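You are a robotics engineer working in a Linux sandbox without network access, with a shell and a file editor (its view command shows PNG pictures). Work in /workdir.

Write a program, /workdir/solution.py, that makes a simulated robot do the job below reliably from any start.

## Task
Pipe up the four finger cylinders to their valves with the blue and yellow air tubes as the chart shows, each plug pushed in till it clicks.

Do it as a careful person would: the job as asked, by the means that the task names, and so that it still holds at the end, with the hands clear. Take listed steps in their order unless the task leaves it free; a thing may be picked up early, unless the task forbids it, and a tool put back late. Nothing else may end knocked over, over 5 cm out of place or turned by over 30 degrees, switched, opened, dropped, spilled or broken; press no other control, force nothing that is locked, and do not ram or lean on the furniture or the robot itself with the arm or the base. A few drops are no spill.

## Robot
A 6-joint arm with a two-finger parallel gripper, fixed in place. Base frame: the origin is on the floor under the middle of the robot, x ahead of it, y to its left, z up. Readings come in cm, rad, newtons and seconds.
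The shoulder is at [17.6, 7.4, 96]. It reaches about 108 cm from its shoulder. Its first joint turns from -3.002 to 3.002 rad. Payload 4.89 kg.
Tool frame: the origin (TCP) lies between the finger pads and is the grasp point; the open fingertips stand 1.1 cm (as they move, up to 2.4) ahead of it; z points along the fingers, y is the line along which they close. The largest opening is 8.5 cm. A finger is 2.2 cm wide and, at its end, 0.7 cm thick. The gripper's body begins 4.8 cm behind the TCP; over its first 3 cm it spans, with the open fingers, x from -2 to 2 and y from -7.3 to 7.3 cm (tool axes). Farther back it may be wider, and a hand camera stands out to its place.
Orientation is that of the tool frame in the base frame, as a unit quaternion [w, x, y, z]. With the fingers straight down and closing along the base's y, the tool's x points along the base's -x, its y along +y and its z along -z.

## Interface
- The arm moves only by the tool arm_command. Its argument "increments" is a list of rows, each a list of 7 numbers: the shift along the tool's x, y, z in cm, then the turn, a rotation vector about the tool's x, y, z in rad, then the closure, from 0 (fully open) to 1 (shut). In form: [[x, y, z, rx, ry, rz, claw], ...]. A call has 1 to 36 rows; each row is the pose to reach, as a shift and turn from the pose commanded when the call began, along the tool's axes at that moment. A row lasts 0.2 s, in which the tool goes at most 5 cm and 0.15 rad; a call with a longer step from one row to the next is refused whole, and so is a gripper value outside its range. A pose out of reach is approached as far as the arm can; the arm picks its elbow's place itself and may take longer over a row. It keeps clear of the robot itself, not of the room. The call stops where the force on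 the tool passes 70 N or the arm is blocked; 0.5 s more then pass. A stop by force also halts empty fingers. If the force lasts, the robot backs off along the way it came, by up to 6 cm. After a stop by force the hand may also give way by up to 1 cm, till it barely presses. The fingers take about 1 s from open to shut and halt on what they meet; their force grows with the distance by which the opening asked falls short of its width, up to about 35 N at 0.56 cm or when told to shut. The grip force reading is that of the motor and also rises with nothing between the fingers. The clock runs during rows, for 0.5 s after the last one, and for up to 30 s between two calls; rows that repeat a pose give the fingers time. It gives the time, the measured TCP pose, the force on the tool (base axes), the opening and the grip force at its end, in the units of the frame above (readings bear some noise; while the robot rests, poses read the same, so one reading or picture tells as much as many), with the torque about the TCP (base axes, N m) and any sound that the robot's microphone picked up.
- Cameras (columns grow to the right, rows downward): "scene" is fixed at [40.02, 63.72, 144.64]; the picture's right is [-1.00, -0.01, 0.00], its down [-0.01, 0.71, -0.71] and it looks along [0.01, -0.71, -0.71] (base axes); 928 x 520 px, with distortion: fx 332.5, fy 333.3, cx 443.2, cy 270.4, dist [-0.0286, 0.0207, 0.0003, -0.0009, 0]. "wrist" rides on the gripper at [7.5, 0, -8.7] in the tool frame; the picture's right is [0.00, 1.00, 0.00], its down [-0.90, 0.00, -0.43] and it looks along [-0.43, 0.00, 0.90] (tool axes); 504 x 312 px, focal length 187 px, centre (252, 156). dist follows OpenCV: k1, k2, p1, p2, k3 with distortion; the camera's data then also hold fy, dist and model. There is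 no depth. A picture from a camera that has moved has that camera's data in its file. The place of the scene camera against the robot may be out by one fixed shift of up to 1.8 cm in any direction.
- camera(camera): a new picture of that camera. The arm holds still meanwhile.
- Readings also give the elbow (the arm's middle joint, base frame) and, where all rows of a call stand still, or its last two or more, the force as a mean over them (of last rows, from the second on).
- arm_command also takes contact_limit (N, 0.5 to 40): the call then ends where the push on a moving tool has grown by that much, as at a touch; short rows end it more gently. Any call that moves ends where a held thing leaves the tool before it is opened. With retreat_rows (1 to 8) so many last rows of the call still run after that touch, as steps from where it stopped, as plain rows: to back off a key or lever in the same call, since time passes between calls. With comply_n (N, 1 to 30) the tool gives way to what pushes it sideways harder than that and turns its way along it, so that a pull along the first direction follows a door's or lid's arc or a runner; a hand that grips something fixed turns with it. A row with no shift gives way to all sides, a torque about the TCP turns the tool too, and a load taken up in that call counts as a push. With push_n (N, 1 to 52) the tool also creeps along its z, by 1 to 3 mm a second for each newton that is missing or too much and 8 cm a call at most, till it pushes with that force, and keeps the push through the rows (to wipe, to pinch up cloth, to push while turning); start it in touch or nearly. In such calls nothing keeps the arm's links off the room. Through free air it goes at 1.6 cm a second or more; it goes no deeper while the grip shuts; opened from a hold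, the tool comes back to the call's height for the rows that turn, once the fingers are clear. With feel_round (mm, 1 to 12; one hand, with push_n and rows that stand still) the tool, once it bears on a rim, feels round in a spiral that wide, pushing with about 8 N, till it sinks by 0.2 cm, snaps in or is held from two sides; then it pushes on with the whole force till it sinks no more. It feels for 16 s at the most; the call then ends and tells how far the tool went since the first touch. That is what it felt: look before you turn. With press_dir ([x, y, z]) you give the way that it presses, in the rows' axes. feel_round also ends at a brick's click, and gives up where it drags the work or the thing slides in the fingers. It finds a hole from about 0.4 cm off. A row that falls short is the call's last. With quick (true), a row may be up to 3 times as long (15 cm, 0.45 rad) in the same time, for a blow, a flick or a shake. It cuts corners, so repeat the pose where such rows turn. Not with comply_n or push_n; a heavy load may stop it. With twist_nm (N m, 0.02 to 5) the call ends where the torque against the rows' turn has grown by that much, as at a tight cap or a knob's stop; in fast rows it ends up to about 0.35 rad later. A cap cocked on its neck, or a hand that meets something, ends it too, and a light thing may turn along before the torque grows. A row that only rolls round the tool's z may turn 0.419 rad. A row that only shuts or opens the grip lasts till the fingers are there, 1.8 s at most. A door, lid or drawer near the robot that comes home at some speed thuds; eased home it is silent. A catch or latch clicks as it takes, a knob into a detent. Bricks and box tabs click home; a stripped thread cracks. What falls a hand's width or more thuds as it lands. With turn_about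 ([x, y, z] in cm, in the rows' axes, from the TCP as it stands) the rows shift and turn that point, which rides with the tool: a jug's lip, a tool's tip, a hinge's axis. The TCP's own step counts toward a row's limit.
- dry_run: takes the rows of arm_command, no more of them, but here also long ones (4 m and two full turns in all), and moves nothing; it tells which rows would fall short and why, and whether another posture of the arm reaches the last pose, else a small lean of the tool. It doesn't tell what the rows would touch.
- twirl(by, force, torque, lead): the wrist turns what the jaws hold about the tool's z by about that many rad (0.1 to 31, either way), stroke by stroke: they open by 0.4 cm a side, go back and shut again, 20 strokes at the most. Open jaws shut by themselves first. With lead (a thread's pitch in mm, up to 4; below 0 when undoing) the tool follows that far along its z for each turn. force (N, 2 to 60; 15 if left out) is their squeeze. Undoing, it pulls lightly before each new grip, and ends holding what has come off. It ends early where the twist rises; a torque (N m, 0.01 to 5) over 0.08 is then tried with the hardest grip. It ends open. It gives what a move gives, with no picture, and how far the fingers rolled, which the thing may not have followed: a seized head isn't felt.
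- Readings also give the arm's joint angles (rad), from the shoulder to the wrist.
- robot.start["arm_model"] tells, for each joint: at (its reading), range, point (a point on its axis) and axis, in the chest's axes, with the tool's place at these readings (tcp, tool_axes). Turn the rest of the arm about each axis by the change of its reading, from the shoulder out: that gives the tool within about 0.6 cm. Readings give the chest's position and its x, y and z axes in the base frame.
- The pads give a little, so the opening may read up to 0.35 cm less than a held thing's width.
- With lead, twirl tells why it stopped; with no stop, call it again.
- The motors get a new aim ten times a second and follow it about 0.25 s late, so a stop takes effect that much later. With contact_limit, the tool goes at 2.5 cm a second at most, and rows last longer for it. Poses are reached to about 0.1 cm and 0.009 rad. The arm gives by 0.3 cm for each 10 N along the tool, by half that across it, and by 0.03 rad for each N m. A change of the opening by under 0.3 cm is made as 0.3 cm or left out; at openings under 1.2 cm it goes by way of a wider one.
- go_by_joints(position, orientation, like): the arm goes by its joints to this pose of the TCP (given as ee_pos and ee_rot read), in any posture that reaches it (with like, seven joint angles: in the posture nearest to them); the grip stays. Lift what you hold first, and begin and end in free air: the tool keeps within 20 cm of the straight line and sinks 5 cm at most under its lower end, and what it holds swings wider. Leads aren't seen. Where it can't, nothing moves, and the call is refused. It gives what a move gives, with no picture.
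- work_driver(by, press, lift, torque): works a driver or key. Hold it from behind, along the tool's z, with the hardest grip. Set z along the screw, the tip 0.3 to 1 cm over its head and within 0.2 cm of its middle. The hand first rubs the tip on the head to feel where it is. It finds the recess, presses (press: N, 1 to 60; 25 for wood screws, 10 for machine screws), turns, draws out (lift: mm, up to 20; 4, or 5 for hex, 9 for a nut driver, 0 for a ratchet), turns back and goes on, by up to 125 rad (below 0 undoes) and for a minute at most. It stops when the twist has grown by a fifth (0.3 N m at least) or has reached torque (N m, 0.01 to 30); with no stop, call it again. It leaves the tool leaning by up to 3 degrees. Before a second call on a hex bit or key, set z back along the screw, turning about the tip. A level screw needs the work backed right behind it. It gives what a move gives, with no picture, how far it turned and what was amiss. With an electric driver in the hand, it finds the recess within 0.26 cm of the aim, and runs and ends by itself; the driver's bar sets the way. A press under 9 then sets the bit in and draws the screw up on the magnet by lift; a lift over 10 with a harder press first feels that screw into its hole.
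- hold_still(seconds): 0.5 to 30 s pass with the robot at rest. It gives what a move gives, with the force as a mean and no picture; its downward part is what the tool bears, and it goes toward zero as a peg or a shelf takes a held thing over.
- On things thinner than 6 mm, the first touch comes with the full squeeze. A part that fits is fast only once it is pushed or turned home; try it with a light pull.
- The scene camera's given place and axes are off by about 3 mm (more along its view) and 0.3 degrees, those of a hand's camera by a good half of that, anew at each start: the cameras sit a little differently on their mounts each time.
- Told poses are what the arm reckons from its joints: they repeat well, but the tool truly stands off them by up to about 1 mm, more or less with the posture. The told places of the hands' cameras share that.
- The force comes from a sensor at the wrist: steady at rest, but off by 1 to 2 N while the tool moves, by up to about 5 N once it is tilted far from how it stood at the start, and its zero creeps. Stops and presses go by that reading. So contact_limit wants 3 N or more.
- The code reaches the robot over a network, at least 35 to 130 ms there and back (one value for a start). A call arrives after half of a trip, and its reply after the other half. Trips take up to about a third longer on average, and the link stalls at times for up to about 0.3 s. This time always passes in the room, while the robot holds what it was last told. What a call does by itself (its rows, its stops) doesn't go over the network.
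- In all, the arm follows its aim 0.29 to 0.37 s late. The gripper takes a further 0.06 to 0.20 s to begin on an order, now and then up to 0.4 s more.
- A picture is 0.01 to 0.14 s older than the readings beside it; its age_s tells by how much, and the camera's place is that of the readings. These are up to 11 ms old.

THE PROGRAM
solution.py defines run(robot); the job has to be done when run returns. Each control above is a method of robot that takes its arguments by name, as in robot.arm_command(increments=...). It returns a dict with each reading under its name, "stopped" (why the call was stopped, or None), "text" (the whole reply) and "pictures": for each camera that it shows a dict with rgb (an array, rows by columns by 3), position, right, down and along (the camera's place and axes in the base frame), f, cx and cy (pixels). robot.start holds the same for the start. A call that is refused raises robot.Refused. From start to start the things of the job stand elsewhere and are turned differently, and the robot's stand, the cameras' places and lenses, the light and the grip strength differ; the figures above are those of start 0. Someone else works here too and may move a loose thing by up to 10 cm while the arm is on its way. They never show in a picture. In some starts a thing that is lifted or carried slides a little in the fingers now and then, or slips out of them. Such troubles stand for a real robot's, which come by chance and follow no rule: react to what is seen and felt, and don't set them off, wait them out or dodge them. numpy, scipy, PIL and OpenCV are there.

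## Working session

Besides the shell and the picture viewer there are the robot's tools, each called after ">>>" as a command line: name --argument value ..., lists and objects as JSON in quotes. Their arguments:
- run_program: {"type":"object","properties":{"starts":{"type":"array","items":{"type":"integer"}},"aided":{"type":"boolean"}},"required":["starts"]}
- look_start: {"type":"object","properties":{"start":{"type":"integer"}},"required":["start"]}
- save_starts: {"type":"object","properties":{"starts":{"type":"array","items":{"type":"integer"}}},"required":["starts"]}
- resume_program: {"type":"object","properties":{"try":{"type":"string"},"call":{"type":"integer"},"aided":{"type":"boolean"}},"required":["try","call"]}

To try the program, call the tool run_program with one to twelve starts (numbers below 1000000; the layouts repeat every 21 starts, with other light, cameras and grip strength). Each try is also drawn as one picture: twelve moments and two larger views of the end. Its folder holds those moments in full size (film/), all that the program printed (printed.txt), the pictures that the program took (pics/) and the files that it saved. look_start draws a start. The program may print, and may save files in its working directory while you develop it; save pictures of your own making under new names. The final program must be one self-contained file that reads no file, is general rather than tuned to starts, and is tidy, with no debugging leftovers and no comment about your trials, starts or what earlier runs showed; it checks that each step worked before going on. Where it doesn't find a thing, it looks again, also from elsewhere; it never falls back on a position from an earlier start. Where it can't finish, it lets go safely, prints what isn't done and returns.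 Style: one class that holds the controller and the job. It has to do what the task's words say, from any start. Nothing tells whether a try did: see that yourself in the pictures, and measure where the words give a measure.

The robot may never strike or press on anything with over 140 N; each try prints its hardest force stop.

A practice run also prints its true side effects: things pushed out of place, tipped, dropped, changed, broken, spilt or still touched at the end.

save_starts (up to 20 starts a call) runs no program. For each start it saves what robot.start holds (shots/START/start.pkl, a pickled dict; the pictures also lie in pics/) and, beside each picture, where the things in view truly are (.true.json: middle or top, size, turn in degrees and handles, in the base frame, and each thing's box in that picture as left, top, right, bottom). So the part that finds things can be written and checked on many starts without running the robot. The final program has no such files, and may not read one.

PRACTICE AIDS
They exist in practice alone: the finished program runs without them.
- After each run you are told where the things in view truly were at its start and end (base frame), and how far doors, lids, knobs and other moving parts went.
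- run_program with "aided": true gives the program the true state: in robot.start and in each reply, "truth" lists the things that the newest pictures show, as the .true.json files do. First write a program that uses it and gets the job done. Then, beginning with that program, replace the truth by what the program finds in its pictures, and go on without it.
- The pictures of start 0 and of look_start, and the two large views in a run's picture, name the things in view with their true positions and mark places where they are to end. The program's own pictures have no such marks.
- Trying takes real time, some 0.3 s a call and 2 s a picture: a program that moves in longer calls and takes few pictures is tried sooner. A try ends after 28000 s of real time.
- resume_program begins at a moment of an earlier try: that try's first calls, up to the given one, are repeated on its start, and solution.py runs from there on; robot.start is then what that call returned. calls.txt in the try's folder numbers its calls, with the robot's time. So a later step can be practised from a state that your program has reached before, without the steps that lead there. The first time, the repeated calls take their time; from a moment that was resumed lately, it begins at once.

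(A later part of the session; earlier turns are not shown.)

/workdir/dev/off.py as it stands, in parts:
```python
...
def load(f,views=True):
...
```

>>> run_program --starts '[432,433,434,435,436,437,438,439,440,443,450,456]'

```text
start 432: the program ran to its end; ended at 1689 s after 598 calls; force stops 0; side effects: none; picture: runs/025_start432/film.png
truly, at the start (base frame, cm): blue air tube middle [46.5, 28.4, 74.3]; blue tube plug middle [48.8, 17.6, 74.7], turned 23.0 degrees; blue tube plug middle [52.6, 19.3, 74.7], turned 23.0 degrees; blue air tube middle [69.2, 29.2, 74.3]; blue tube plug middle [66.9, 18.4, 74.7], turned -1.0 degrees; blue tube plug middle [71.1, 18.3, 74.7], turned -1.0 degrees; blue air tube middle [58.1, -49.9, 74.3]; blue tube plug middle [58.6, -38.9, 74.7], turned -14.0 degrees; blue tube plug middle [62.7, -39.9, 74.7], turned -14.0 degrees; blue air tube middle [72.6, -44.9, 74.3]; blue tube plug middle [76.3, -34.4, 74.7], turned -28.0 degrees; blue tube plug middle [79.9, -36.6, 74.7], turned -32.0 degrees; yellow air tube middle [63.3, 30.2, 74.3]; yellow tube plug middle [58.7, 20.2, 74.7], turned -13.0 degrees; yellow tube plug middle [62.8, 19.2, 74.7], turned -13.0 degrees; yellow air tube middle [82.8, 23.4, 74.3]
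truly, at the end (base frame, cm): blue air tube middle [63.4, -0.7, 83.3]; blue tube plug middle [55.3, -0.4, 82.3], turned -180.0 degrees; blue tube plug middle [67.7, -5.8, 81.8], turned 150.0 degrees; blue air tube middle [58.9, 0.9, 84.3]; blue tube plug middle [55.3, -6.8, 82.2], turned -179.0 degrees; blue tube plug middle [67.7, 2.6, 81.8], turned 136.0 degrees; blue air tube middle [63.2, -18.6, 82.9]; blue tube plug middle [55.3, -19.6, 82.3], turned 15.0 degrees; blue tube plug middle [67.7, -14.2, 81.8], turned 18.0 degrees; blue air tube middle [58.9, -20.7, 84.2]; blue tube plug middle [55.3, -13.2, 82.3], turned -1.0 degrees; blue tube plug middle [67.7, -22.6, 81.8], turned 45.0 degrees; yellow air tube middle [69.3, -4.8, 90.5]; yellow tube plug middle [74.9, 2.6, 81.8], turned 30.0 degrees; yellow tube plug middle [59.3, -6.8, 82.2], turned -165.0 degrees; yellow air tube middle [67.7, -3.6, 84.0]

start 433: the program ran to its end; ended at 1891 s after 687 calls; force stops 0; side effects: none; picture: runs/025_start433/film.png
truly, at the start (base frame, cm): blue air tube middle [56.6, 28.2, 74.3]; blue tube plug middle [54.4, 17.4, 74.7], turned -1.0 degrees; blue tube plug middle [58.5, 17.3, 74.7], turned -1.0 degrees; blue air tube middle [72.7, 27.9, 74.4]; blue tube plug middle [72.4, 17.0, 74.7], turned 9.0 degrees; blue tube plug middle [76.3, 17.3, 74.7], turned 10.0 degrees; blue air tube middle [66.3, -50.0, 74.3]; blue tube plug middle [61.3, -40.2, 74.7], turned 19.0 degrees; blue tube plug middle [63.9, -39.3, 74.7], turned 22.0 degrees; blue air tube middle [85.7, -48.9, 74.3]; blue tube plug middle [83.3, -38.0, 74.7], turned 2.0 degrees; blue tube plug middle [87.5, -37.9, 74.7], turned 2.0 degrees; yellow air tube middle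 [67.5, 28.6, 74.4]; yellow tube plug middle [64.1, 17.8, 74.7], turned -8.0 degrees; yellow tube plug middle [67.1, 18.2, 74.7], turned -105.0 degrees; yellow air tube middle [84.5, 23.6, 74.3]
truly, at the end (base frame, cm): blue air tube middle [68.6, -3.4, 91.6]; blue tube plug middle [72.7, 2.6, 81.8], turned 98.0 degrees; blue tube plug middle [60.3, -6.8, 82.2], turned -179.0 degrees; blue air tube middle [67.2, -2.1, 82.3]; blue tube plug middle [60.3, -0.4, 82.2], turned 166.0 degrees; blue tube plug middle [72.7, -5.8, 81.8], turned 148.0 degrees; blue air tube middle [64.2, -11.8, 87.5]; blue tube plug middle [72.7, -14.2, 81.8], turned 179.0 degrees; blue tube plug middle [60.3, -19.6, 82.3], turned 14.0 degrees; blue air tube middle [70.0, -14.1, 88.1]; blue tube plug middle [72.7, -22.5, 81.8], turned 135.0 degrees; blue tube plug middle [60.3, -13.2, 82.2], turned 89.0 degrees; yellow air tube middle [71.0, -8.2, 85.5]; yellow tube plug middle [79.9, -5.8, 81.8], turned 15.0 degrees; yellow tube plug middle [64.3, -0.4, 82.2], turned -179.0 degrees; yellow air tube middle [70.2, 0.7, 85.3]
blue tube 4 to C: the fingers met something beside the plug

start 434: the program ran to its end; ended at 2254 s after 786 calls; force stops 0; side effects: none; picture: runs/025_start434/film.png
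truly, at the start (base frame, cm): blue air tube middle [64.2, 30.5, 74.3]; blue tube plug middle [60.2, 20.3, 74.7], turned -10.0 degrees; blue tube plug middle [64.3, 19.5, 74.7], turned -10.0 degrees; blue air tube middle [80.2, 25.0, 74.4]; blue tube plug middle [76.5, 14.7, 74.7], turned -5.0 degrees; blue tube plug middle [80.6, 13.9, 74.7], turned -135.0 degrees; blue air tube middle [68.4, -47.9, 74.3]; blue tube plug middle [68.1, -36.8, 74.7], turned -9.0 degrees; blue tube plug middle [72.2, -37.5, 74.7], turned -9.0 degrees; blue air tube middle [89.8, -49.5, 74.3]; blue tube plug middle [85.7, -39.2, 74.7], turned 11.0 degrees; blue tube plug middle [89.9, -38.5, 74.7], turned 11.0 degrees; yellow air tube middle [68.1, 23.6, 74.3]; yellow tube plug middle [64.8, 12.8, 74.7], turned 3.0 degrees; yellow tube plug middle [69.0, 12.9, 74.7], turned 2.0 degrees; yellow air tube middle [82.5, 23.2, 74.6]
truly, at the end (base frame, cm): blue air tube middle [73.8, -4.2, 91.4]; blue tube plug middle [77.7, 2.5, 81.8], turned 104.0 degrees; blue tube plug middle [65.3, -6.8, 82.2], turned 180.0 degrees; blue air tube middle [72.8, 0.6, 84.3]; blue tube plug middle [65.3, -0.4, 82.2], turned 166.0 degrees; blue tube plug middle [77.7, -5.8, 81.8], turned 114.0 degrees; blue air tube middle [73.3, -19.1, 83.3]; blue tube plug middle [65.3, -19.6, 82.3], turned 0.0 degrees; blue tube plug middle [77.7, -14.2, 81.8], turned 14.0 degrees; blue air tube middle [68.9, -20.9, 84.4]; blue tube plug middle [65.3, -13.2, 82.2], turned 0.0 degrees; blue tube plug middle [77.7, -22.6, 81.8], turned 45.0 degrees; yellow air tube middle [75.8, -7.9, 85.3]; yellow tube plug middle [84.9, -5.8, 81.8], turned 30.0 degrees; yellow tube plug middle [69.3, -0.4, 82.2], turned -180.0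 degrees; yellow air tube middle [76.4, -18.2, 89.0]

start 435: the program ran to its end; ended at 1972 s after 676 calls; force stops 0; side effects: none; picture: runs/025_start435/film.png
truly, at the start (base frame, cm): blue air tube middle [44.4, 37.0, 74.3]; blue tube plug middle [44.2, 26.0, 74.7], turned 10.0 degrees; blue tube plug middle [48.3, 26.7, 74.7], turned 10.0 degrees; blue air tube middle [60.2, 38.7, 74.4]; blue tube plug middle [60.7, 28.3, 74.7], turned -71.0 degrees; blue tube plug middle [65.0, 28.1, 74.7], turned 19.0 degrees; blue air tube middle [49.7, -39.9, 74.5]; blue tube plug middle [52.0, -29.6, 74.7], turned -17.0 degrees; blue tube plug middle [56.2, -30.3, 74.7], turned 8.0 degrees; blue air tube middle [78.6, -33.6, 74.3]; blue tube plug middle [74.6, -23.3, 74.7], turned 10.0 degrees; blue tube plug middle [78.8, -22.6, 74.7], turned 10.0 degrees; yellow air tube middle [54.8, 37.0, 74.4]; yellow tube plug middle [52.4, 25.4, 74.7], turned 8.0 degrees; yellow tube plug middle [56.5, 27.0, 74.7], turned -10.0 degrees; yellow air tube middle [68.9, 38.4, 74.3]
truly, at the end (base frame, cm): blue air tube middle [54.4, 10.9, 84.2]; blue tube plug middle [50.3, 3.2, 82.2], turned -134.0 degrees; blue tube plug middle [62.7, 12.6, 81.8], turned 166.0 degrees; blue air tube middle [57.2, 7.6, 82.4]; blue tube plug middle [50.3, 9.6, 82.2], turned 163.0 degrees; blue tube plug middle [62.7, 4.2, 81.8], turned 150.0 degrees; blue air tube middle [57.5, -7.8, 82.1]; blue tube plug middle [50.3, -9.6, 82.2], turned 14.0 degrees; blue tube plug middle [62.7, -4.2, 81.9], turned 33.0 degrees; blue air tube middle [53.8, -11.5, 84.7]; blue tube plug middle [50.3, -3.2, 82.2], turned -31.0 degrees; blue tube plug middle [62.7, -12.6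, 81.8], turned 14.0 degrees; yellow air tube middle [60.6, 3.2, 85.6]; yellow tube plug middle [54.3, 9.6, 82.2], turned 179.0 degrees; yellow tube plug middle [69.9, 4.2, 81.9], turned 146.0 degrees; yellow air tube middle [60.2, 10.6, 85.2]
yellow tube 1 to B: the plug did not snap home

start 436: the program ran to its end; ended at 1786 s after 650 calls; force stops 0; side effects: none; picture: runs/025_start436/film.png
truly, at the start (base frame, cm): blue air tube middle [51.6, 20.0, 74.3]; blue tube plug middle [50.0, 9.0, 74.7], turned 3.0 degrees; blue tube plug middle [54.2, 9.3, 74.7], turned 3.0 degrees; blue air tube middle [64.9, 17.4, 74.3]; blue tube plug middle [67.1, 6.5, 74.7], turned 23.0 degrees; blue tube plug middle [70.9, 8.1, 74.7], turned 22.0 degrees; blue air tube middle [58.0, -50.0, 74.3]; blue tube plug middle [58.6, -38.9, 74.7], turned -14.0 degrees; blue tube plug middle [62.7, -39.9, 74.7], turned -14.0 degrees; blue air tube middle [83.7, -50.3, 74.3]; blue tube plug middle [79.0, -40.3, 74.7], turned 14.0 degrees; blue tube plug middle [83.1, -39.3, 74.7], turned 14.0 degrees; yellow air tube middle [58.4, 17.5, 74.3]; yellow tube plug middle [57.6, 6.5, 74.7], turned 6.0 degrees; yellow tube plug middle [61.8, 7.0, 74.7], turned 8.0 degrees; yellow air tube middle [77.6, 21.0, 74.3]
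truly, at the end (base frame, cm): blue air tube middle [59.1, -4.0, 85.7]; blue tube plug middle [55.3, -11.8, 82.2], turned -180.0 degrees; blue tube plug middle [67.7, -2.4, 81.8], turned 165.0 degrees; blue air tube middle [62.7, -6.3, 82.7]; blue tube plug middle [55.3, -5.4, 82.2], turned 164.0 degrees; blue tube plug middle [67.7, -10.8, 81.8], turned 150.0 degrees; blue air tube middle [63.6, -24.0, 83.5]; blue tube plug middle [55.3, -24.6, 82.3], turned 14.0 degrees; blue tube plug middle [67.7, -19.2, 81.8], turned 15.0 degrees; blue air tube middle [65.0, -19.7, 88.7]; blue tube plug middle [67.7, -27.6, 81.8], turned 135.0 degrees; blue tube plug middle [55.3, -18.2, 82.2], turned -1.0 degrees; yellow air tube middle [67.3, -7.5, 82.4]; yellow tube plug middle [59.3, -5.4, 82.2], turned 177.0 degrees; yellow tube plug middle [74.9, -10.8, 81.8], turned 152.0 degrees; yellow air tube middle [65.0, -4.5, 85.8]

start 437: the program ran to its end; ended at 1824 s after 665 calls; force stops 0; side effects: none; picture: runs/025_start437/film.png
truly, at the start (base frame, cm): blue air tube middle [54.2, 24.2, 74.3]; blue tube plug middle [51.8, 13.4, 74.7], turned -1.0 degrees; blue tube plug middle [56.0, 13.3, 74.7], turned -1.0 degrees; blue air tube middle [75.6, 22.7, 74.3]; blue tube plug middle [70.5, 12.9, 74.7], turned -16.0 degrees; blue tube plug middle [74.5, 11.7, 74.7], turned -17.0 degrees; blue air tube middle [71.9, -52.1, 74.3]; blue tube plug middle [68.4, -41.5, 74.7], turned 7.0 degrees; blue tube plug middle [72.6, -41.0, 74.7], turned 8.0 degrees; blue air tube middle [88.2, -43.4, 74.3]; blue tube plug middle [81.9, -34.3, 74.7], turned 24.0 degrees; blue tube plug middle [85.7, -32.6, 74.7], turned 24.0 degrees; yellow air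 tube middle [62.8, 26.8, 74.3]; yellow tube plug middle [59.9, 16.1, 74.7], turned -4.0 degrees; yellow tube plug middle [64.1, 15.8, 74.7], turned -4.0 degrees; yellow air tube middle [78.8, 28.0, 74.4]
truly, at the end (base frame, cm): blue air tube middle [68.6, -3.5, 91.5]; blue tube plug middle [72.7, 2.6, 81.8], turned 120.0 degrees; blue tube plug middle [60.3, -6.8, 82.2], turned -180.0 degrees; blue air tube middle [67.9, -1.2, 82.7]; blue tube plug middle [60.3, -0.4, 82.2], turned 179.0 degrees; blue tube plug middle [72.7, -5.8, 81.8], turned 150.0 degrees; blue air tube middle [69.0, -17.4, 83.3]; blue tube plug middle [60.3, -19.6, 82.2], turned 30.0 degrees; blue tube plug middle [72.7, -14.3, 81.8], turned 13.0 degrees; blue air tube middle [69.6, -14.8, 90.2]; blue tube plug middle [72.7, -22.6, 81.8], turned 105.0 degrees; blue tube plug middle [60.3, -13.2, 82.2], turned -1.0 degrees; yellow air tube middle [72.4, -2.4, 82.5]; yellow tube plug middle [64.3, -0.4, 82.2], turned -180.0 degrees; yellow tube plug middle [79.9, -5.8, 81.8], turned 151.0 degrees; yellow air tube middle [70.4, 0.6, 85.6]

start 438: the program ran to its end; ended at 1711 s after 619 calls; force stops 0; side effects: none; picture: runs/025_start438/film.png
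truly, at the start (base frame, cm): blue air tube middle [61.1, 31.7, 74.3]; blue tube plug middle [58.2, 21.0, 74.7], turned -4.0 degrees; blue tube plug middle [62.4, 20.7, 74.7], turned -4.0 degrees; blue air tube middle [81.5, 29.9, 74.3]; blue tube plug middle [76.8, 19.9, 74.7], turned -14.0 degrees; blue tube plug middle [80.9, 18.9, 74.7], turned -14.0 degrees; blue air tube middle [66.7, -43.1, 74.4]; blue tube plug middle [67.2, -32.1, 74.7], turned -104.0 degrees; blue tube plug middle [71.5, -33.0, 74.7], turned -12.0 degrees; blue air tube middle [87.2, -44.5, 74.3]; blue tube plug middle [84.4, -33.8, 74.7], turned 4.0 degrees; blue tube plug middle [88.6, -33.5, 74.7], turned 4.0 degrees; yellow air tube middle [67.1, 34.5, 74.3]; yellow tube plug middle [68.0, 23.5, 74.7], turned 16.0 degrees; yellow tube plug middle [72.0, 24.6, 74.7], turned 16.0 degrees; yellow air tube middle [92.1, 32.4, 74.3]
truly, at the end (base frame, cm): blue air tube middle [73.6, 1.4, 91.5]; blue tube plug middle [77.7, 7.6, 81.8], turned 119.0 degrees; blue tube plug middle [65.3, -1.8, 82.2], turned 178.0 degrees; blue air tube middle [73.1, 3.5, 82.9]; blue tube plug middle [65.3, 4.6, 82.2], turned 163.0 degrees; blue tube plug middle [77.7, -0.8, 81.8], turned 151.0 degrees; blue air tube middle [73.6, -13.9, 83.5]; blue tube plug middle [65.3, -14.6, 82.2], turned 16.0 degrees; blue tube plug middle [77.7, -9.2, 81.8], turned 15.0 degrees; blue air tube middle [69.0, -16.0, 84.5]; blue tube plug middle [65.3, -8.2, 82.2], turned -31.0 degrees; blue tube plug middle [77.7, -17.6, 81.8], turned 47.0 degrees; yellow air tube middle [77.6, 2.5, 82.5]; yellow tube plug middle [69.3, 4.6, 82.2], turned 178.0 degrees; yellow tube plug middle [84.9, -0.8, 81.8], turned 164.0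 degrees; yellow air tube middle [75.2, 5.6, 85.4]

start 439: the program ran to its end; ended at 1707 s after 637 calls; force stops 0; side effects: none; picture: runs/025_start439/film.png
truly, at the start (base frame, cm): blue air tube middle [52.1, 12.4, 74.3]; blue tube plug middle [54.9, 1.7, 74.7], turned 26.0 degrees; blue tube plug middle [58.7, 3.5, 74.7], turned 26.0 degrees; blue air tube middle [73.4, 15.5, 74.3]; blue tube plug middle [71.7, 4.6, 74.7], turned 2.0 degrees; blue tube plug middle [75.9, 4.8, 74.7], turned 2.0 degrees; blue air tube middle [63.9, -53.9, 74.3]; blue tube plug middle [63.0, -42.9, 74.7], turned -6.0 degrees; blue tube plug middle [67.2, -43.4, 74.7], turned -6.0 degrees; blue air tube middle [79.4, -58.8, 74.5]; blue tube plug middle [80.8, -48.3, 74.7], turned 22.0 degrees; blue tube plug middle [84.7, -48.8, 74.7], turned 20.0 degrees; yellow air tube middle [63.5, 15.2, 74.3]; yellow tube plug middle [62.6, 4.2, 74.7], turned 6.0 degrees; yellow tube plug middle [66.8, 4.6, 74.7], turned 6.0 degrees; yellow air tube middle [86.0, 15.8, 74.3]
truly, at the end (base frame, cm): blue air tube middle [68.2, -9.3, 83.2]; blue tube plug middle [60.3, -10.4, 82.2], turned -180.0 degrees; blue tube plug middle [72.7, -15.7, 81.8], turned 152.0 degrees; blue air tube middle [64.0, -9.1, 84.9]; blue tube plug middle [60.3, -16.8, 82.2], turned -179.0 degrees; blue tube plug middle [72.7, -7.4, 81.8], turned 166.0 degrees; blue air tube middle [68.0, -30.6, 89.2]; blue tube plug middle [60.3, -29.6, 82.2], turned 0.0 degrees; blue tube plug middle [72.7, -24.2, 81.8], turned 150.0 degrees; blue air tube middle [65.8, -28.9, 86.3]; blue tube plug middle [72.7, -32.5, 81.8], turned 93.0 degrees; blue tube plug middle [60.3, -23.2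, 82.2], turned -180.0 degrees; yellow air tube middle [72.6, -12.4, 82.4]; yellow tube plug middle [64.3, -10.4, 82.2], turned -179.0 degrees; yellow tube plug middle [79.9, -15.8, 81.8], turned 149.0 degrees; yellow air tube middle [70.0, -9.5, 85.4]

start 440: the program ran to its end; ended at 1803 s after 633 calls; force stops 0; side effects: none; picture: runs/025_start440/film.png
truly, at the start (base frame, cm): blue air tube middle [63.9, 19.8, 74.3]; blue tube plug middle [57.6, 10.2, 74.7], turned -23.0 degrees; blue tube plug middle [61.6, 9.6, 74.7], turned -30.0 degrees; blue air tube middle [74.6, 20.7, 74.4]; blue tube plug middle [75.8, 9.7, 74.7], turned 17.0 degrees; blue tube plug middle [79.7, 10.9, 74.7], turned 21.0 degrees; blue air tube middle [73.9, -53.6, 74.4]; blue tube plug middle [68.3, -44.0, 74.7], turned -44.0 degrees; blue tube plug middle [72.4, -42.6, 74.7], turned -69.0 degrees; blue air tube middle [83.4, -50.8, 74.3]; blue tube plug middle [84.4, -39.7, 74.7], turned -16.0 degrees; blue tube plug middle [88.4, -40.9, 74.7], turned -16.0 degrees; yellow air tube middle [72.2, 22.6, 75.5]; yellow tube plug middle [68.6, 12.7, 74.7], turned -20.0 degrees; yellow tube plug middle [71.8, 11.6, 74.7], turned -5.0 degrees; yellow air tube middle [81.9, 25.0, 74.3]
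truly, at the end (base frame, cm): blue air tube middle [69.9, -13.5, 83.8]; blue tube plug middle [77.7, -10.8, 81.8], turned 15.0 degrees; blue tube plug middle [65.3, -5.5, 82.2], turned 179.0 degrees; blue air tube middle [71.8, -6.2, 92.1]; blue tube plug middle [65.3, -11.8, 82.2], turned -60.0 degrees; blue tube plug middle [77.7, -2.4, 81.8], turned -58.0 degrees; blue air tube middle [73.8, -22.8, 83.4]; blue tube plug middle [65.3, -24.6, 82.2], turned 30.0 degrees; blue tube plug middle [77.7, -19.2, 81.9], turned 0.0 degrees; blue air tube middle [68.8, -25.8, 84.4]; blue tube plug middle [65.3, -18.2, 82.2], turned -1.0 degrees; blue tube plug middle [77.7, -27.6, 81.8], turned 46.0 degrees; yellow air tube middle [77.0, -11.5, 83.3]; yellow tube plug middle [84.9, -10.8, 81.8], turned 15.0 degrees; yellow tube plug middle [69.3, -5.4, 82.2], turned -90.0 degrees; yellow air tube middle [74.8, -4.1, 85.7]

start 443: the program ran to its end; ended at 1788 s after 625 calls; force stops 0; side effects: none; picture: runs/025_start443/film.png
truly, at the start (base frame, cm): blue air tube middle [52.1, 29.3, 74.3]; blue tube plug middle [49.9, 18.5, 74.7], turned 0.0 degrees; blue tube plug middle [54.1, 18.4, 74.7], turned 0.0 degrees; blue air tube middle [68.7, 29.0, 74.3]; blue tube plug middle [67.1, 18.0, 74.7], turned 3.0 degrees; blue tube plug middle [71.3, 18.2, 74.7], turned 3.0 degrees; blue air tube middle [60.6, -42.3, 74.3]; blue tube plug middle [58.7, -31.4, 74.7], turned -1.0 degrees; blue tube plug middle [62.9, -31.5, 74.7], turned -1.0 degrees; blue air tube middle [75.7, -44.1, 74.4]; blue tube plug middle [77.8, -34.0, 74.7], turned -118.0 degrees; blue tube plug middle [81.4, -33.9, 74.7], turned -18.0 degrees; yellow air tube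 middle [62.3, 33.0, 74.3]; yellow tube plug middle [55.6, 24.3, 74.7], turned -27.0 degrees; yellow tube plug middle [59.3, 22.4, 74.7], turned -27.0 degrees; yellow air tube middle [86.4, 31.7, 74.3]
truly, at the end (base frame, cm): blue air tube middle [59.7, -3.9, 83.9]; blue tube plug middle [67.7, -0.9, 81.9], turned 14.0 degrees; blue tube plug middle [55.3, 4.5, 82.2], turned 180.0 degrees; blue air tube middle [60.0, 6.0, 84.1]; blue tube plug middle [55.3, -1.8, 82.2], turned -150.0 degrees; blue tube plug middle [67.7, 7.6, 81.8], turned 166.0 degrees; blue air tube middle [62.1, -12.7, 82.5]; blue tube plug middle [55.3, -14.7, 82.2], turned 0.0 degrees; blue tube plug middle [67.7, -9.2, 81.8], turned 28.0 degrees; blue air tube middle [61.8, -14.5, 91.6]; blue tube plug middle [55.3, -8.2, 82.2], turned 0.0 degrees; blue tube plug middle [67.7, -17.6, 81.8], turned -119.0 degrees; yellow air tube middle [65.9, -3.0, 85.2]; yellow tube plug middle [74.9, -0.8, 81.8], turned 14.0 degrees; yellow tube plug middle [59.3, 4.6, 82.2], turned -180.0 degrees; yellow air tube middle [64.7, 5.6, 85.3]

start 450: the program ran to its end; ended at 1824 s after 626 calls; force stops 0; side effects: none; picture: runs/025_start450/film.png
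truly, at the start (base frame, cm): blue air tube middle [59.4, 29.0, 74.3]; blue tube plug middle [55.0, 18.8, 74.7], turned -12.0 degrees; blue tube plug middle [59.1, 17.9, 74.7], turned -12.0 degrees; blue air tube middle [72.1, 31.1, 74.3]; blue tube plug middle [72.5, 20.7, 74.7], turned 15.0 degrees; blue tube plug middle [75.5, 20.2, 74.7], turned 12.0 degrees; blue air tube middle [63.8, -38.7, 74.4]; blue tube plug middle [61.9, -27.9, 74.7], turned 2.0 degrees; blue tube plug middle [65.6, -27.7, 74.7], turned -1.0 degrees; blue air tube middle [77.5, -39.5, 74.3]; blue tube plug middle [80.6, -28.9, 74.7], turned -27.0 degrees; blue tube plug middle [84.4, -30.8, 74.7], turned -27.0 degrees; yellow air tube middle [62.2, 29.3, 74.7]; yellow tube plug middle [61.8, 18.8, 74.8], turned -101.0 degrees; yellow tube plug middle [66.0, 19.2, 74.7], turned -155.0 degrees; yellow air tube middle [81.6, 30.3, 74.3]
truly, at the end (base frame, cm): blue air tube middle [64.6, -3.8, 84.2]; blue tube plug middle [72.7, -0.9, 81.8], turned 16.0 degrees; blue tube plug middle [60.3, 4.6, 82.2], turned 180.0 degrees; blue air tube middle [65.0, 6.1, 84.1]; blue tube plug middle [60.3, -1.8, 82.2], turned -152.0 degrees; blue tube plug middle [72.7, 7.6, 81.8], turned 166.0 degrees; blue air tube middle [67.8, -14.2, 82.8]; blue tube plug middle [60.3, -14.6, 82.2], turned -2.0 degrees; blue tube plug middle [72.7, -9.2, 81.8], turned 30.0 degrees; blue air tube middle [64.0, -15.9, 84.2]; blue tube plug middle [60.3, -8.2, 82.2], turned -1.0 degrees; blue tube plug middle [72.7, -17.6, 81.8], turned 49.0 degrees; yellow air tube middle [71.9, 3.1, 82.7]; yellow tube plug middle [79.9, -0.8, 81.8], turned -30.0 degrees; yellow tube plug middle [64.3, 4.6, 82.2], turned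 1.0 degrees; yellow air tube middle [69.3, 5.8, 85.3]

start 456: the program ran to its end; ended at 2230 s after 821 calls; force stops 0; side effects: none; picture: runs/025_start456/film.png
truly, at the start (base frame, cm): blue air tube middle [44.4, 37.0, 74.3]; blue tube plug middle [44.2, 25.9, 74.7], turned 10.0 degrees; blue tube plug middle [48.3, 26.6, 74.7], turned 10.0 degrees; blue air tube middle [60.2, 38.7, 74.4]; blue tube plug middle [60.8, 28.3, 74.7], turned -71.0 degrees; blue tube plug middle [65.0, 28.1, 74.7], turned 19.0 degrees; blue air tube middle [49.7, -39.9, 74.5]; blue tube plug middle [52.0, -29.6, 74.7], turned -17.0 degrees; blue tube plug middle [56.2, -30.4, 74.7], turned 8.0 degrees; blue air tube middle [78.6, -33.7, 74.3]; blue tube plug middle [74.6, -23.3, 74.7], turned 10.0 degrees; blue tube plug middle [78.8, -22.6, 74.7], turned 10.0 degrees; yellow air tube middle [54.9, 37.0, 74.4]; yellow tube plug middle [52.4, 25.4, 74.7], turned 8.0 degrees; yellow tube plug middle [56.5, 27.0, 74.7], turned -10.0 degrees; yellow air tube middle [68.9, 38.4, 74.3]
truly, at the end (base frame, cm): blue air tube middle [53.8, 11.0, 84.8]; blue tube plug middle [50.3, 3.2, 82.2], turned -149.0 degrees; blue tube plug middle [62.7, 12.6, 81.8], turned 165.0 degrees; blue air tube middle [57.9, 8.9, 82.9]; blue tube plug middle [50.3, 9.6, 82.2], turned 164.0 degrees; blue tube plug middle [62.7, 4.2, 81.8], turned 150.0 degrees; blue air tube middle [59.8, -6.8, 85.2]; blue tube plug middle [50.3, -3.2, 82.2], turned 29.0 degrees; blue tube plug middle [62.7, -12.6, 81.8], turned 15.0 degrees; blue air tube middle [57.1, -6.9, 82.0]; blue tube plug middle [50.3, -9.6, 82.2], turned 15.0 degrees; blue tube plug middle [62.7, -4.2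, 81.8], turned 30.0 degrees; yellow air tube middle [62.3, 6.1, 83.7]; yellow tube plug middle [54.3, 9.6, 82.2], turned 180.0 degrees; yellow tube plug middle [69.9, 4.2, 81.8], turned 149.0 degrees; yellow air tube middle [60.0, 10.7, 85.0]
yellow tube 1 to B: the plug did not snap home
yellow tube 4 to C: the fingers did not close on the plug's barrel
blue tube 3 to D: the plug did not snap home
```

```bash
cd /workdir && cat > tmp/ver.py <<'EOF'
import sys, glob, cv2, json, numpy as np
def cands(run, s, pts, lo, hi, lastn=None):
    fs = sorted(glob.glob(f'runs/{run}_start{s}/pics/*_wrist.png'), key=lambda f: int(f.split('/')[-1].split('_')[0]))
    last = int(fs[-1].split('/')[-1].split('_')[0])
    if lastn: fs = fs[-lastn:]
    out = []
    for f in fs:
        k = int(f.split('/')[-1].split('_')[0])
        if not lo*last <= k <= hi*last: continue
        j = json.load(open(f.replace('.png', '.json')))
        P = np.array(j['position']); A = np.array([j['right'], j['down'], j['along']])
        l = (pts - P) @ A.T
        if (l[:, 2] < 3).any() or P[2] < 100: continue
        px = np.array([j['cx'], j['cy']]) + j['f'] * l[:, :2] / l[:, 2:]
        ok = (px[:, 0] > 5) & (px[:, 0] < 499) & (px[:, 1] > 3) & ((px[:, 1] < 185) | ((px[:, 1] < 260) & (abs(px[:, 0]-252) < 60)))
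        d = P - pts.mean(0)
        out.append((ok.mean() + 0.5 * d[2] / np.linalg.norm(d), k, f, px))
    return sorted(out, key=lambda o: -o[0])
def tile(s, c, size=460):
    _, k, f, px = c
    im = cv2.imread(f)
    px = np.clip(px, 0, (503, 311))
    lo, hi = px.min(0), px.max(0)
    w = int(min(max(hi - lo) + 60, 312)); m = (lo + hi) / 2
    x0 = int(np.clip(m[0]-w/2, 0, 504-w)); y0 = int(np.clip(m[1]-w/2, 0, 312-w))
    im = im[y0:y0+w, x0:x0+w]
    im = np.clip(im * min(115.0/max(np.median(im), 1), 2.5), 0, 255).astype(np.uint8)
    im = cv2.resize(im, (size, size), interpolation=cv2.INTER_CUBIC)
    cv2.putText(im, f'{s}:{k}', (5, 25), 0, 0.8, (0, 0, 255), 2)
    return im
O = {432:(66.9,-10),433:(71.9,-10),434:(76.9,-10),435:(61.9,0),436:(66.9,-15),437:(71.9,-10),438:(76.9,-5),439:(71.9,-20),440:(76.9,-15),443:(66.9,-5),450:(71.9,-5),456:(61.9,0)}
rows = []
for s, (ox, oy) in O.items():
    half = lambda g: np.array([[ox-7.6, oy+g*9.6, 83], [ox-7.6, oy+g*3.2, 83], [ox+8, oy+g*4.2, 83], [ox+8, oy+g*12.6, 83], [ox, oy+g*9, 91]])
    allp = np.vstack([half(1), half(-1), [[ox-11.6, oy+9.6, 83], [ox-11.6, oy-9.6, 83]]])
    e = cands('025', s, allp, 0.97, 1.0, 6)
    rows.append(np.hstack([tile(s, cands('025', s, half(1), 0.15, 0.26)[0]), tile(s, cands('025', s, half(-1), 0.63, 0.73)[0]), tile(s, e[0]), tile(s, e[1])]))
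for g in range(4):
    cv2.imwrite(f'tmp/ver{g}.png', np.vstack(rows[3*g:3*g+3]))
EOF
python3 tmp/ver.py; for s in 432 433 434 435 436 437 438 439 440 443 450 456; do echo "== $s: $(cat runs/025_start$s/printed.txt | tr '\n' ';')"; done; cmp solution.py runs/025_start456/solution.py && cmp solution.py runs/024_start420/solution.py && echo same
```

```text
== 432: 
== 433: blue tube 4 to C: the fingers met something beside the plug;
== 434: 
== 435: yellow tube 1 to B: the plug did not snap home;
== 436: 
== 437: 
== 438: 
== 439: 
== 440: 
== 443: 
== 450: 
== 456: yellow tube 1 to B: the plug did not snap home;yellow tube 4 to C: the fingers did not close on the plug's barrel;blue tube 3 to D: the plug did not snap home;
same
```

View /workdir/tmp/ver0.png

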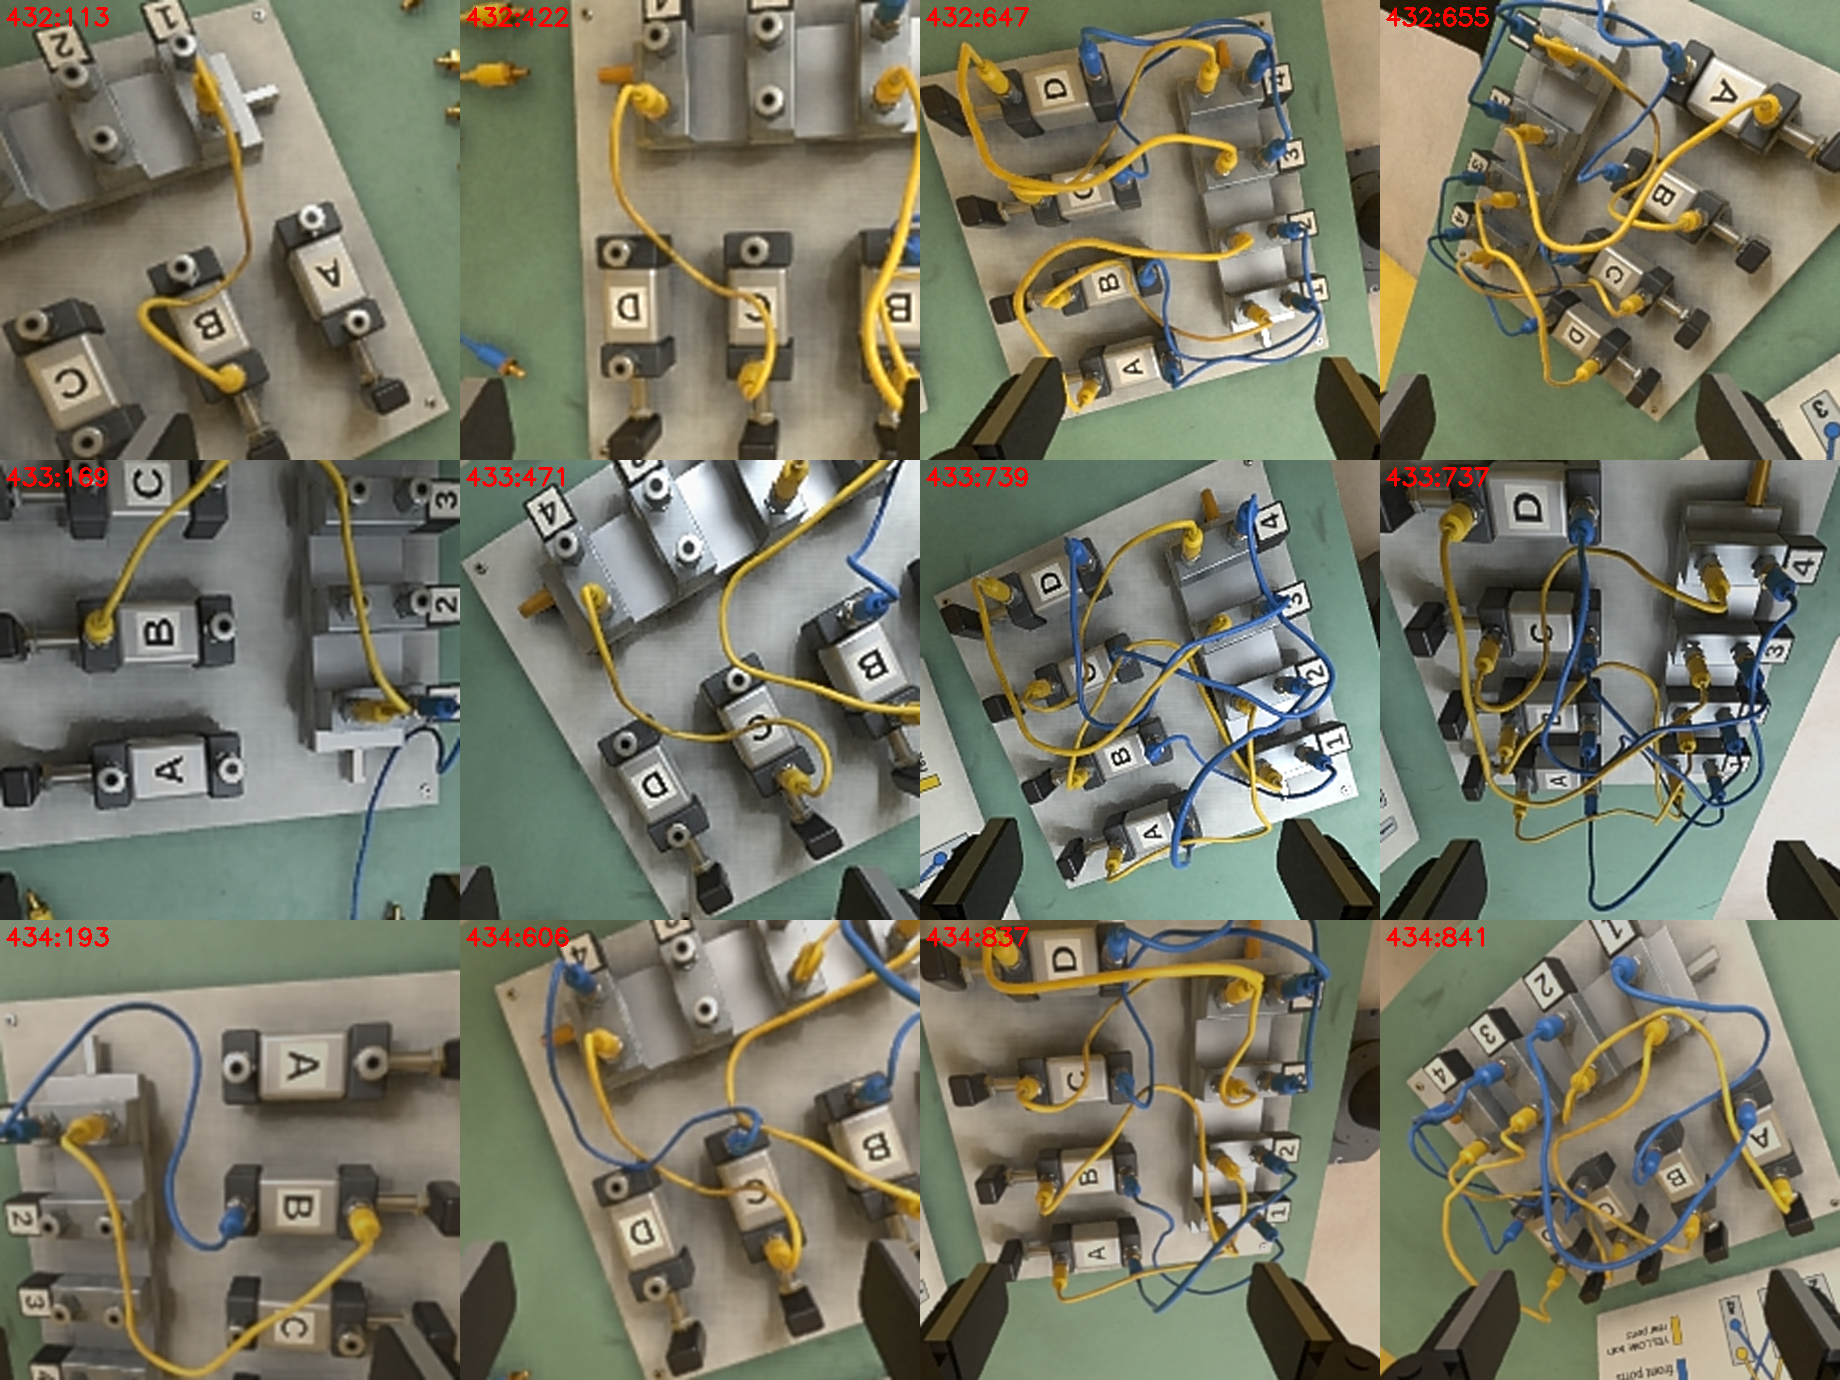

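```bash
cd /workdir && python3 -c "
import cv2
for g in (1,2,3):
    im=cv2.imread(f'tmp/ver{g}.png'); cv2.imwrite(f'tmp/vers{g}.png', cv2.resize(im,None,fx=0.85,fy=0.85,interpolation=cv2.INTER_AREA))"
```

```text
(no output)
```

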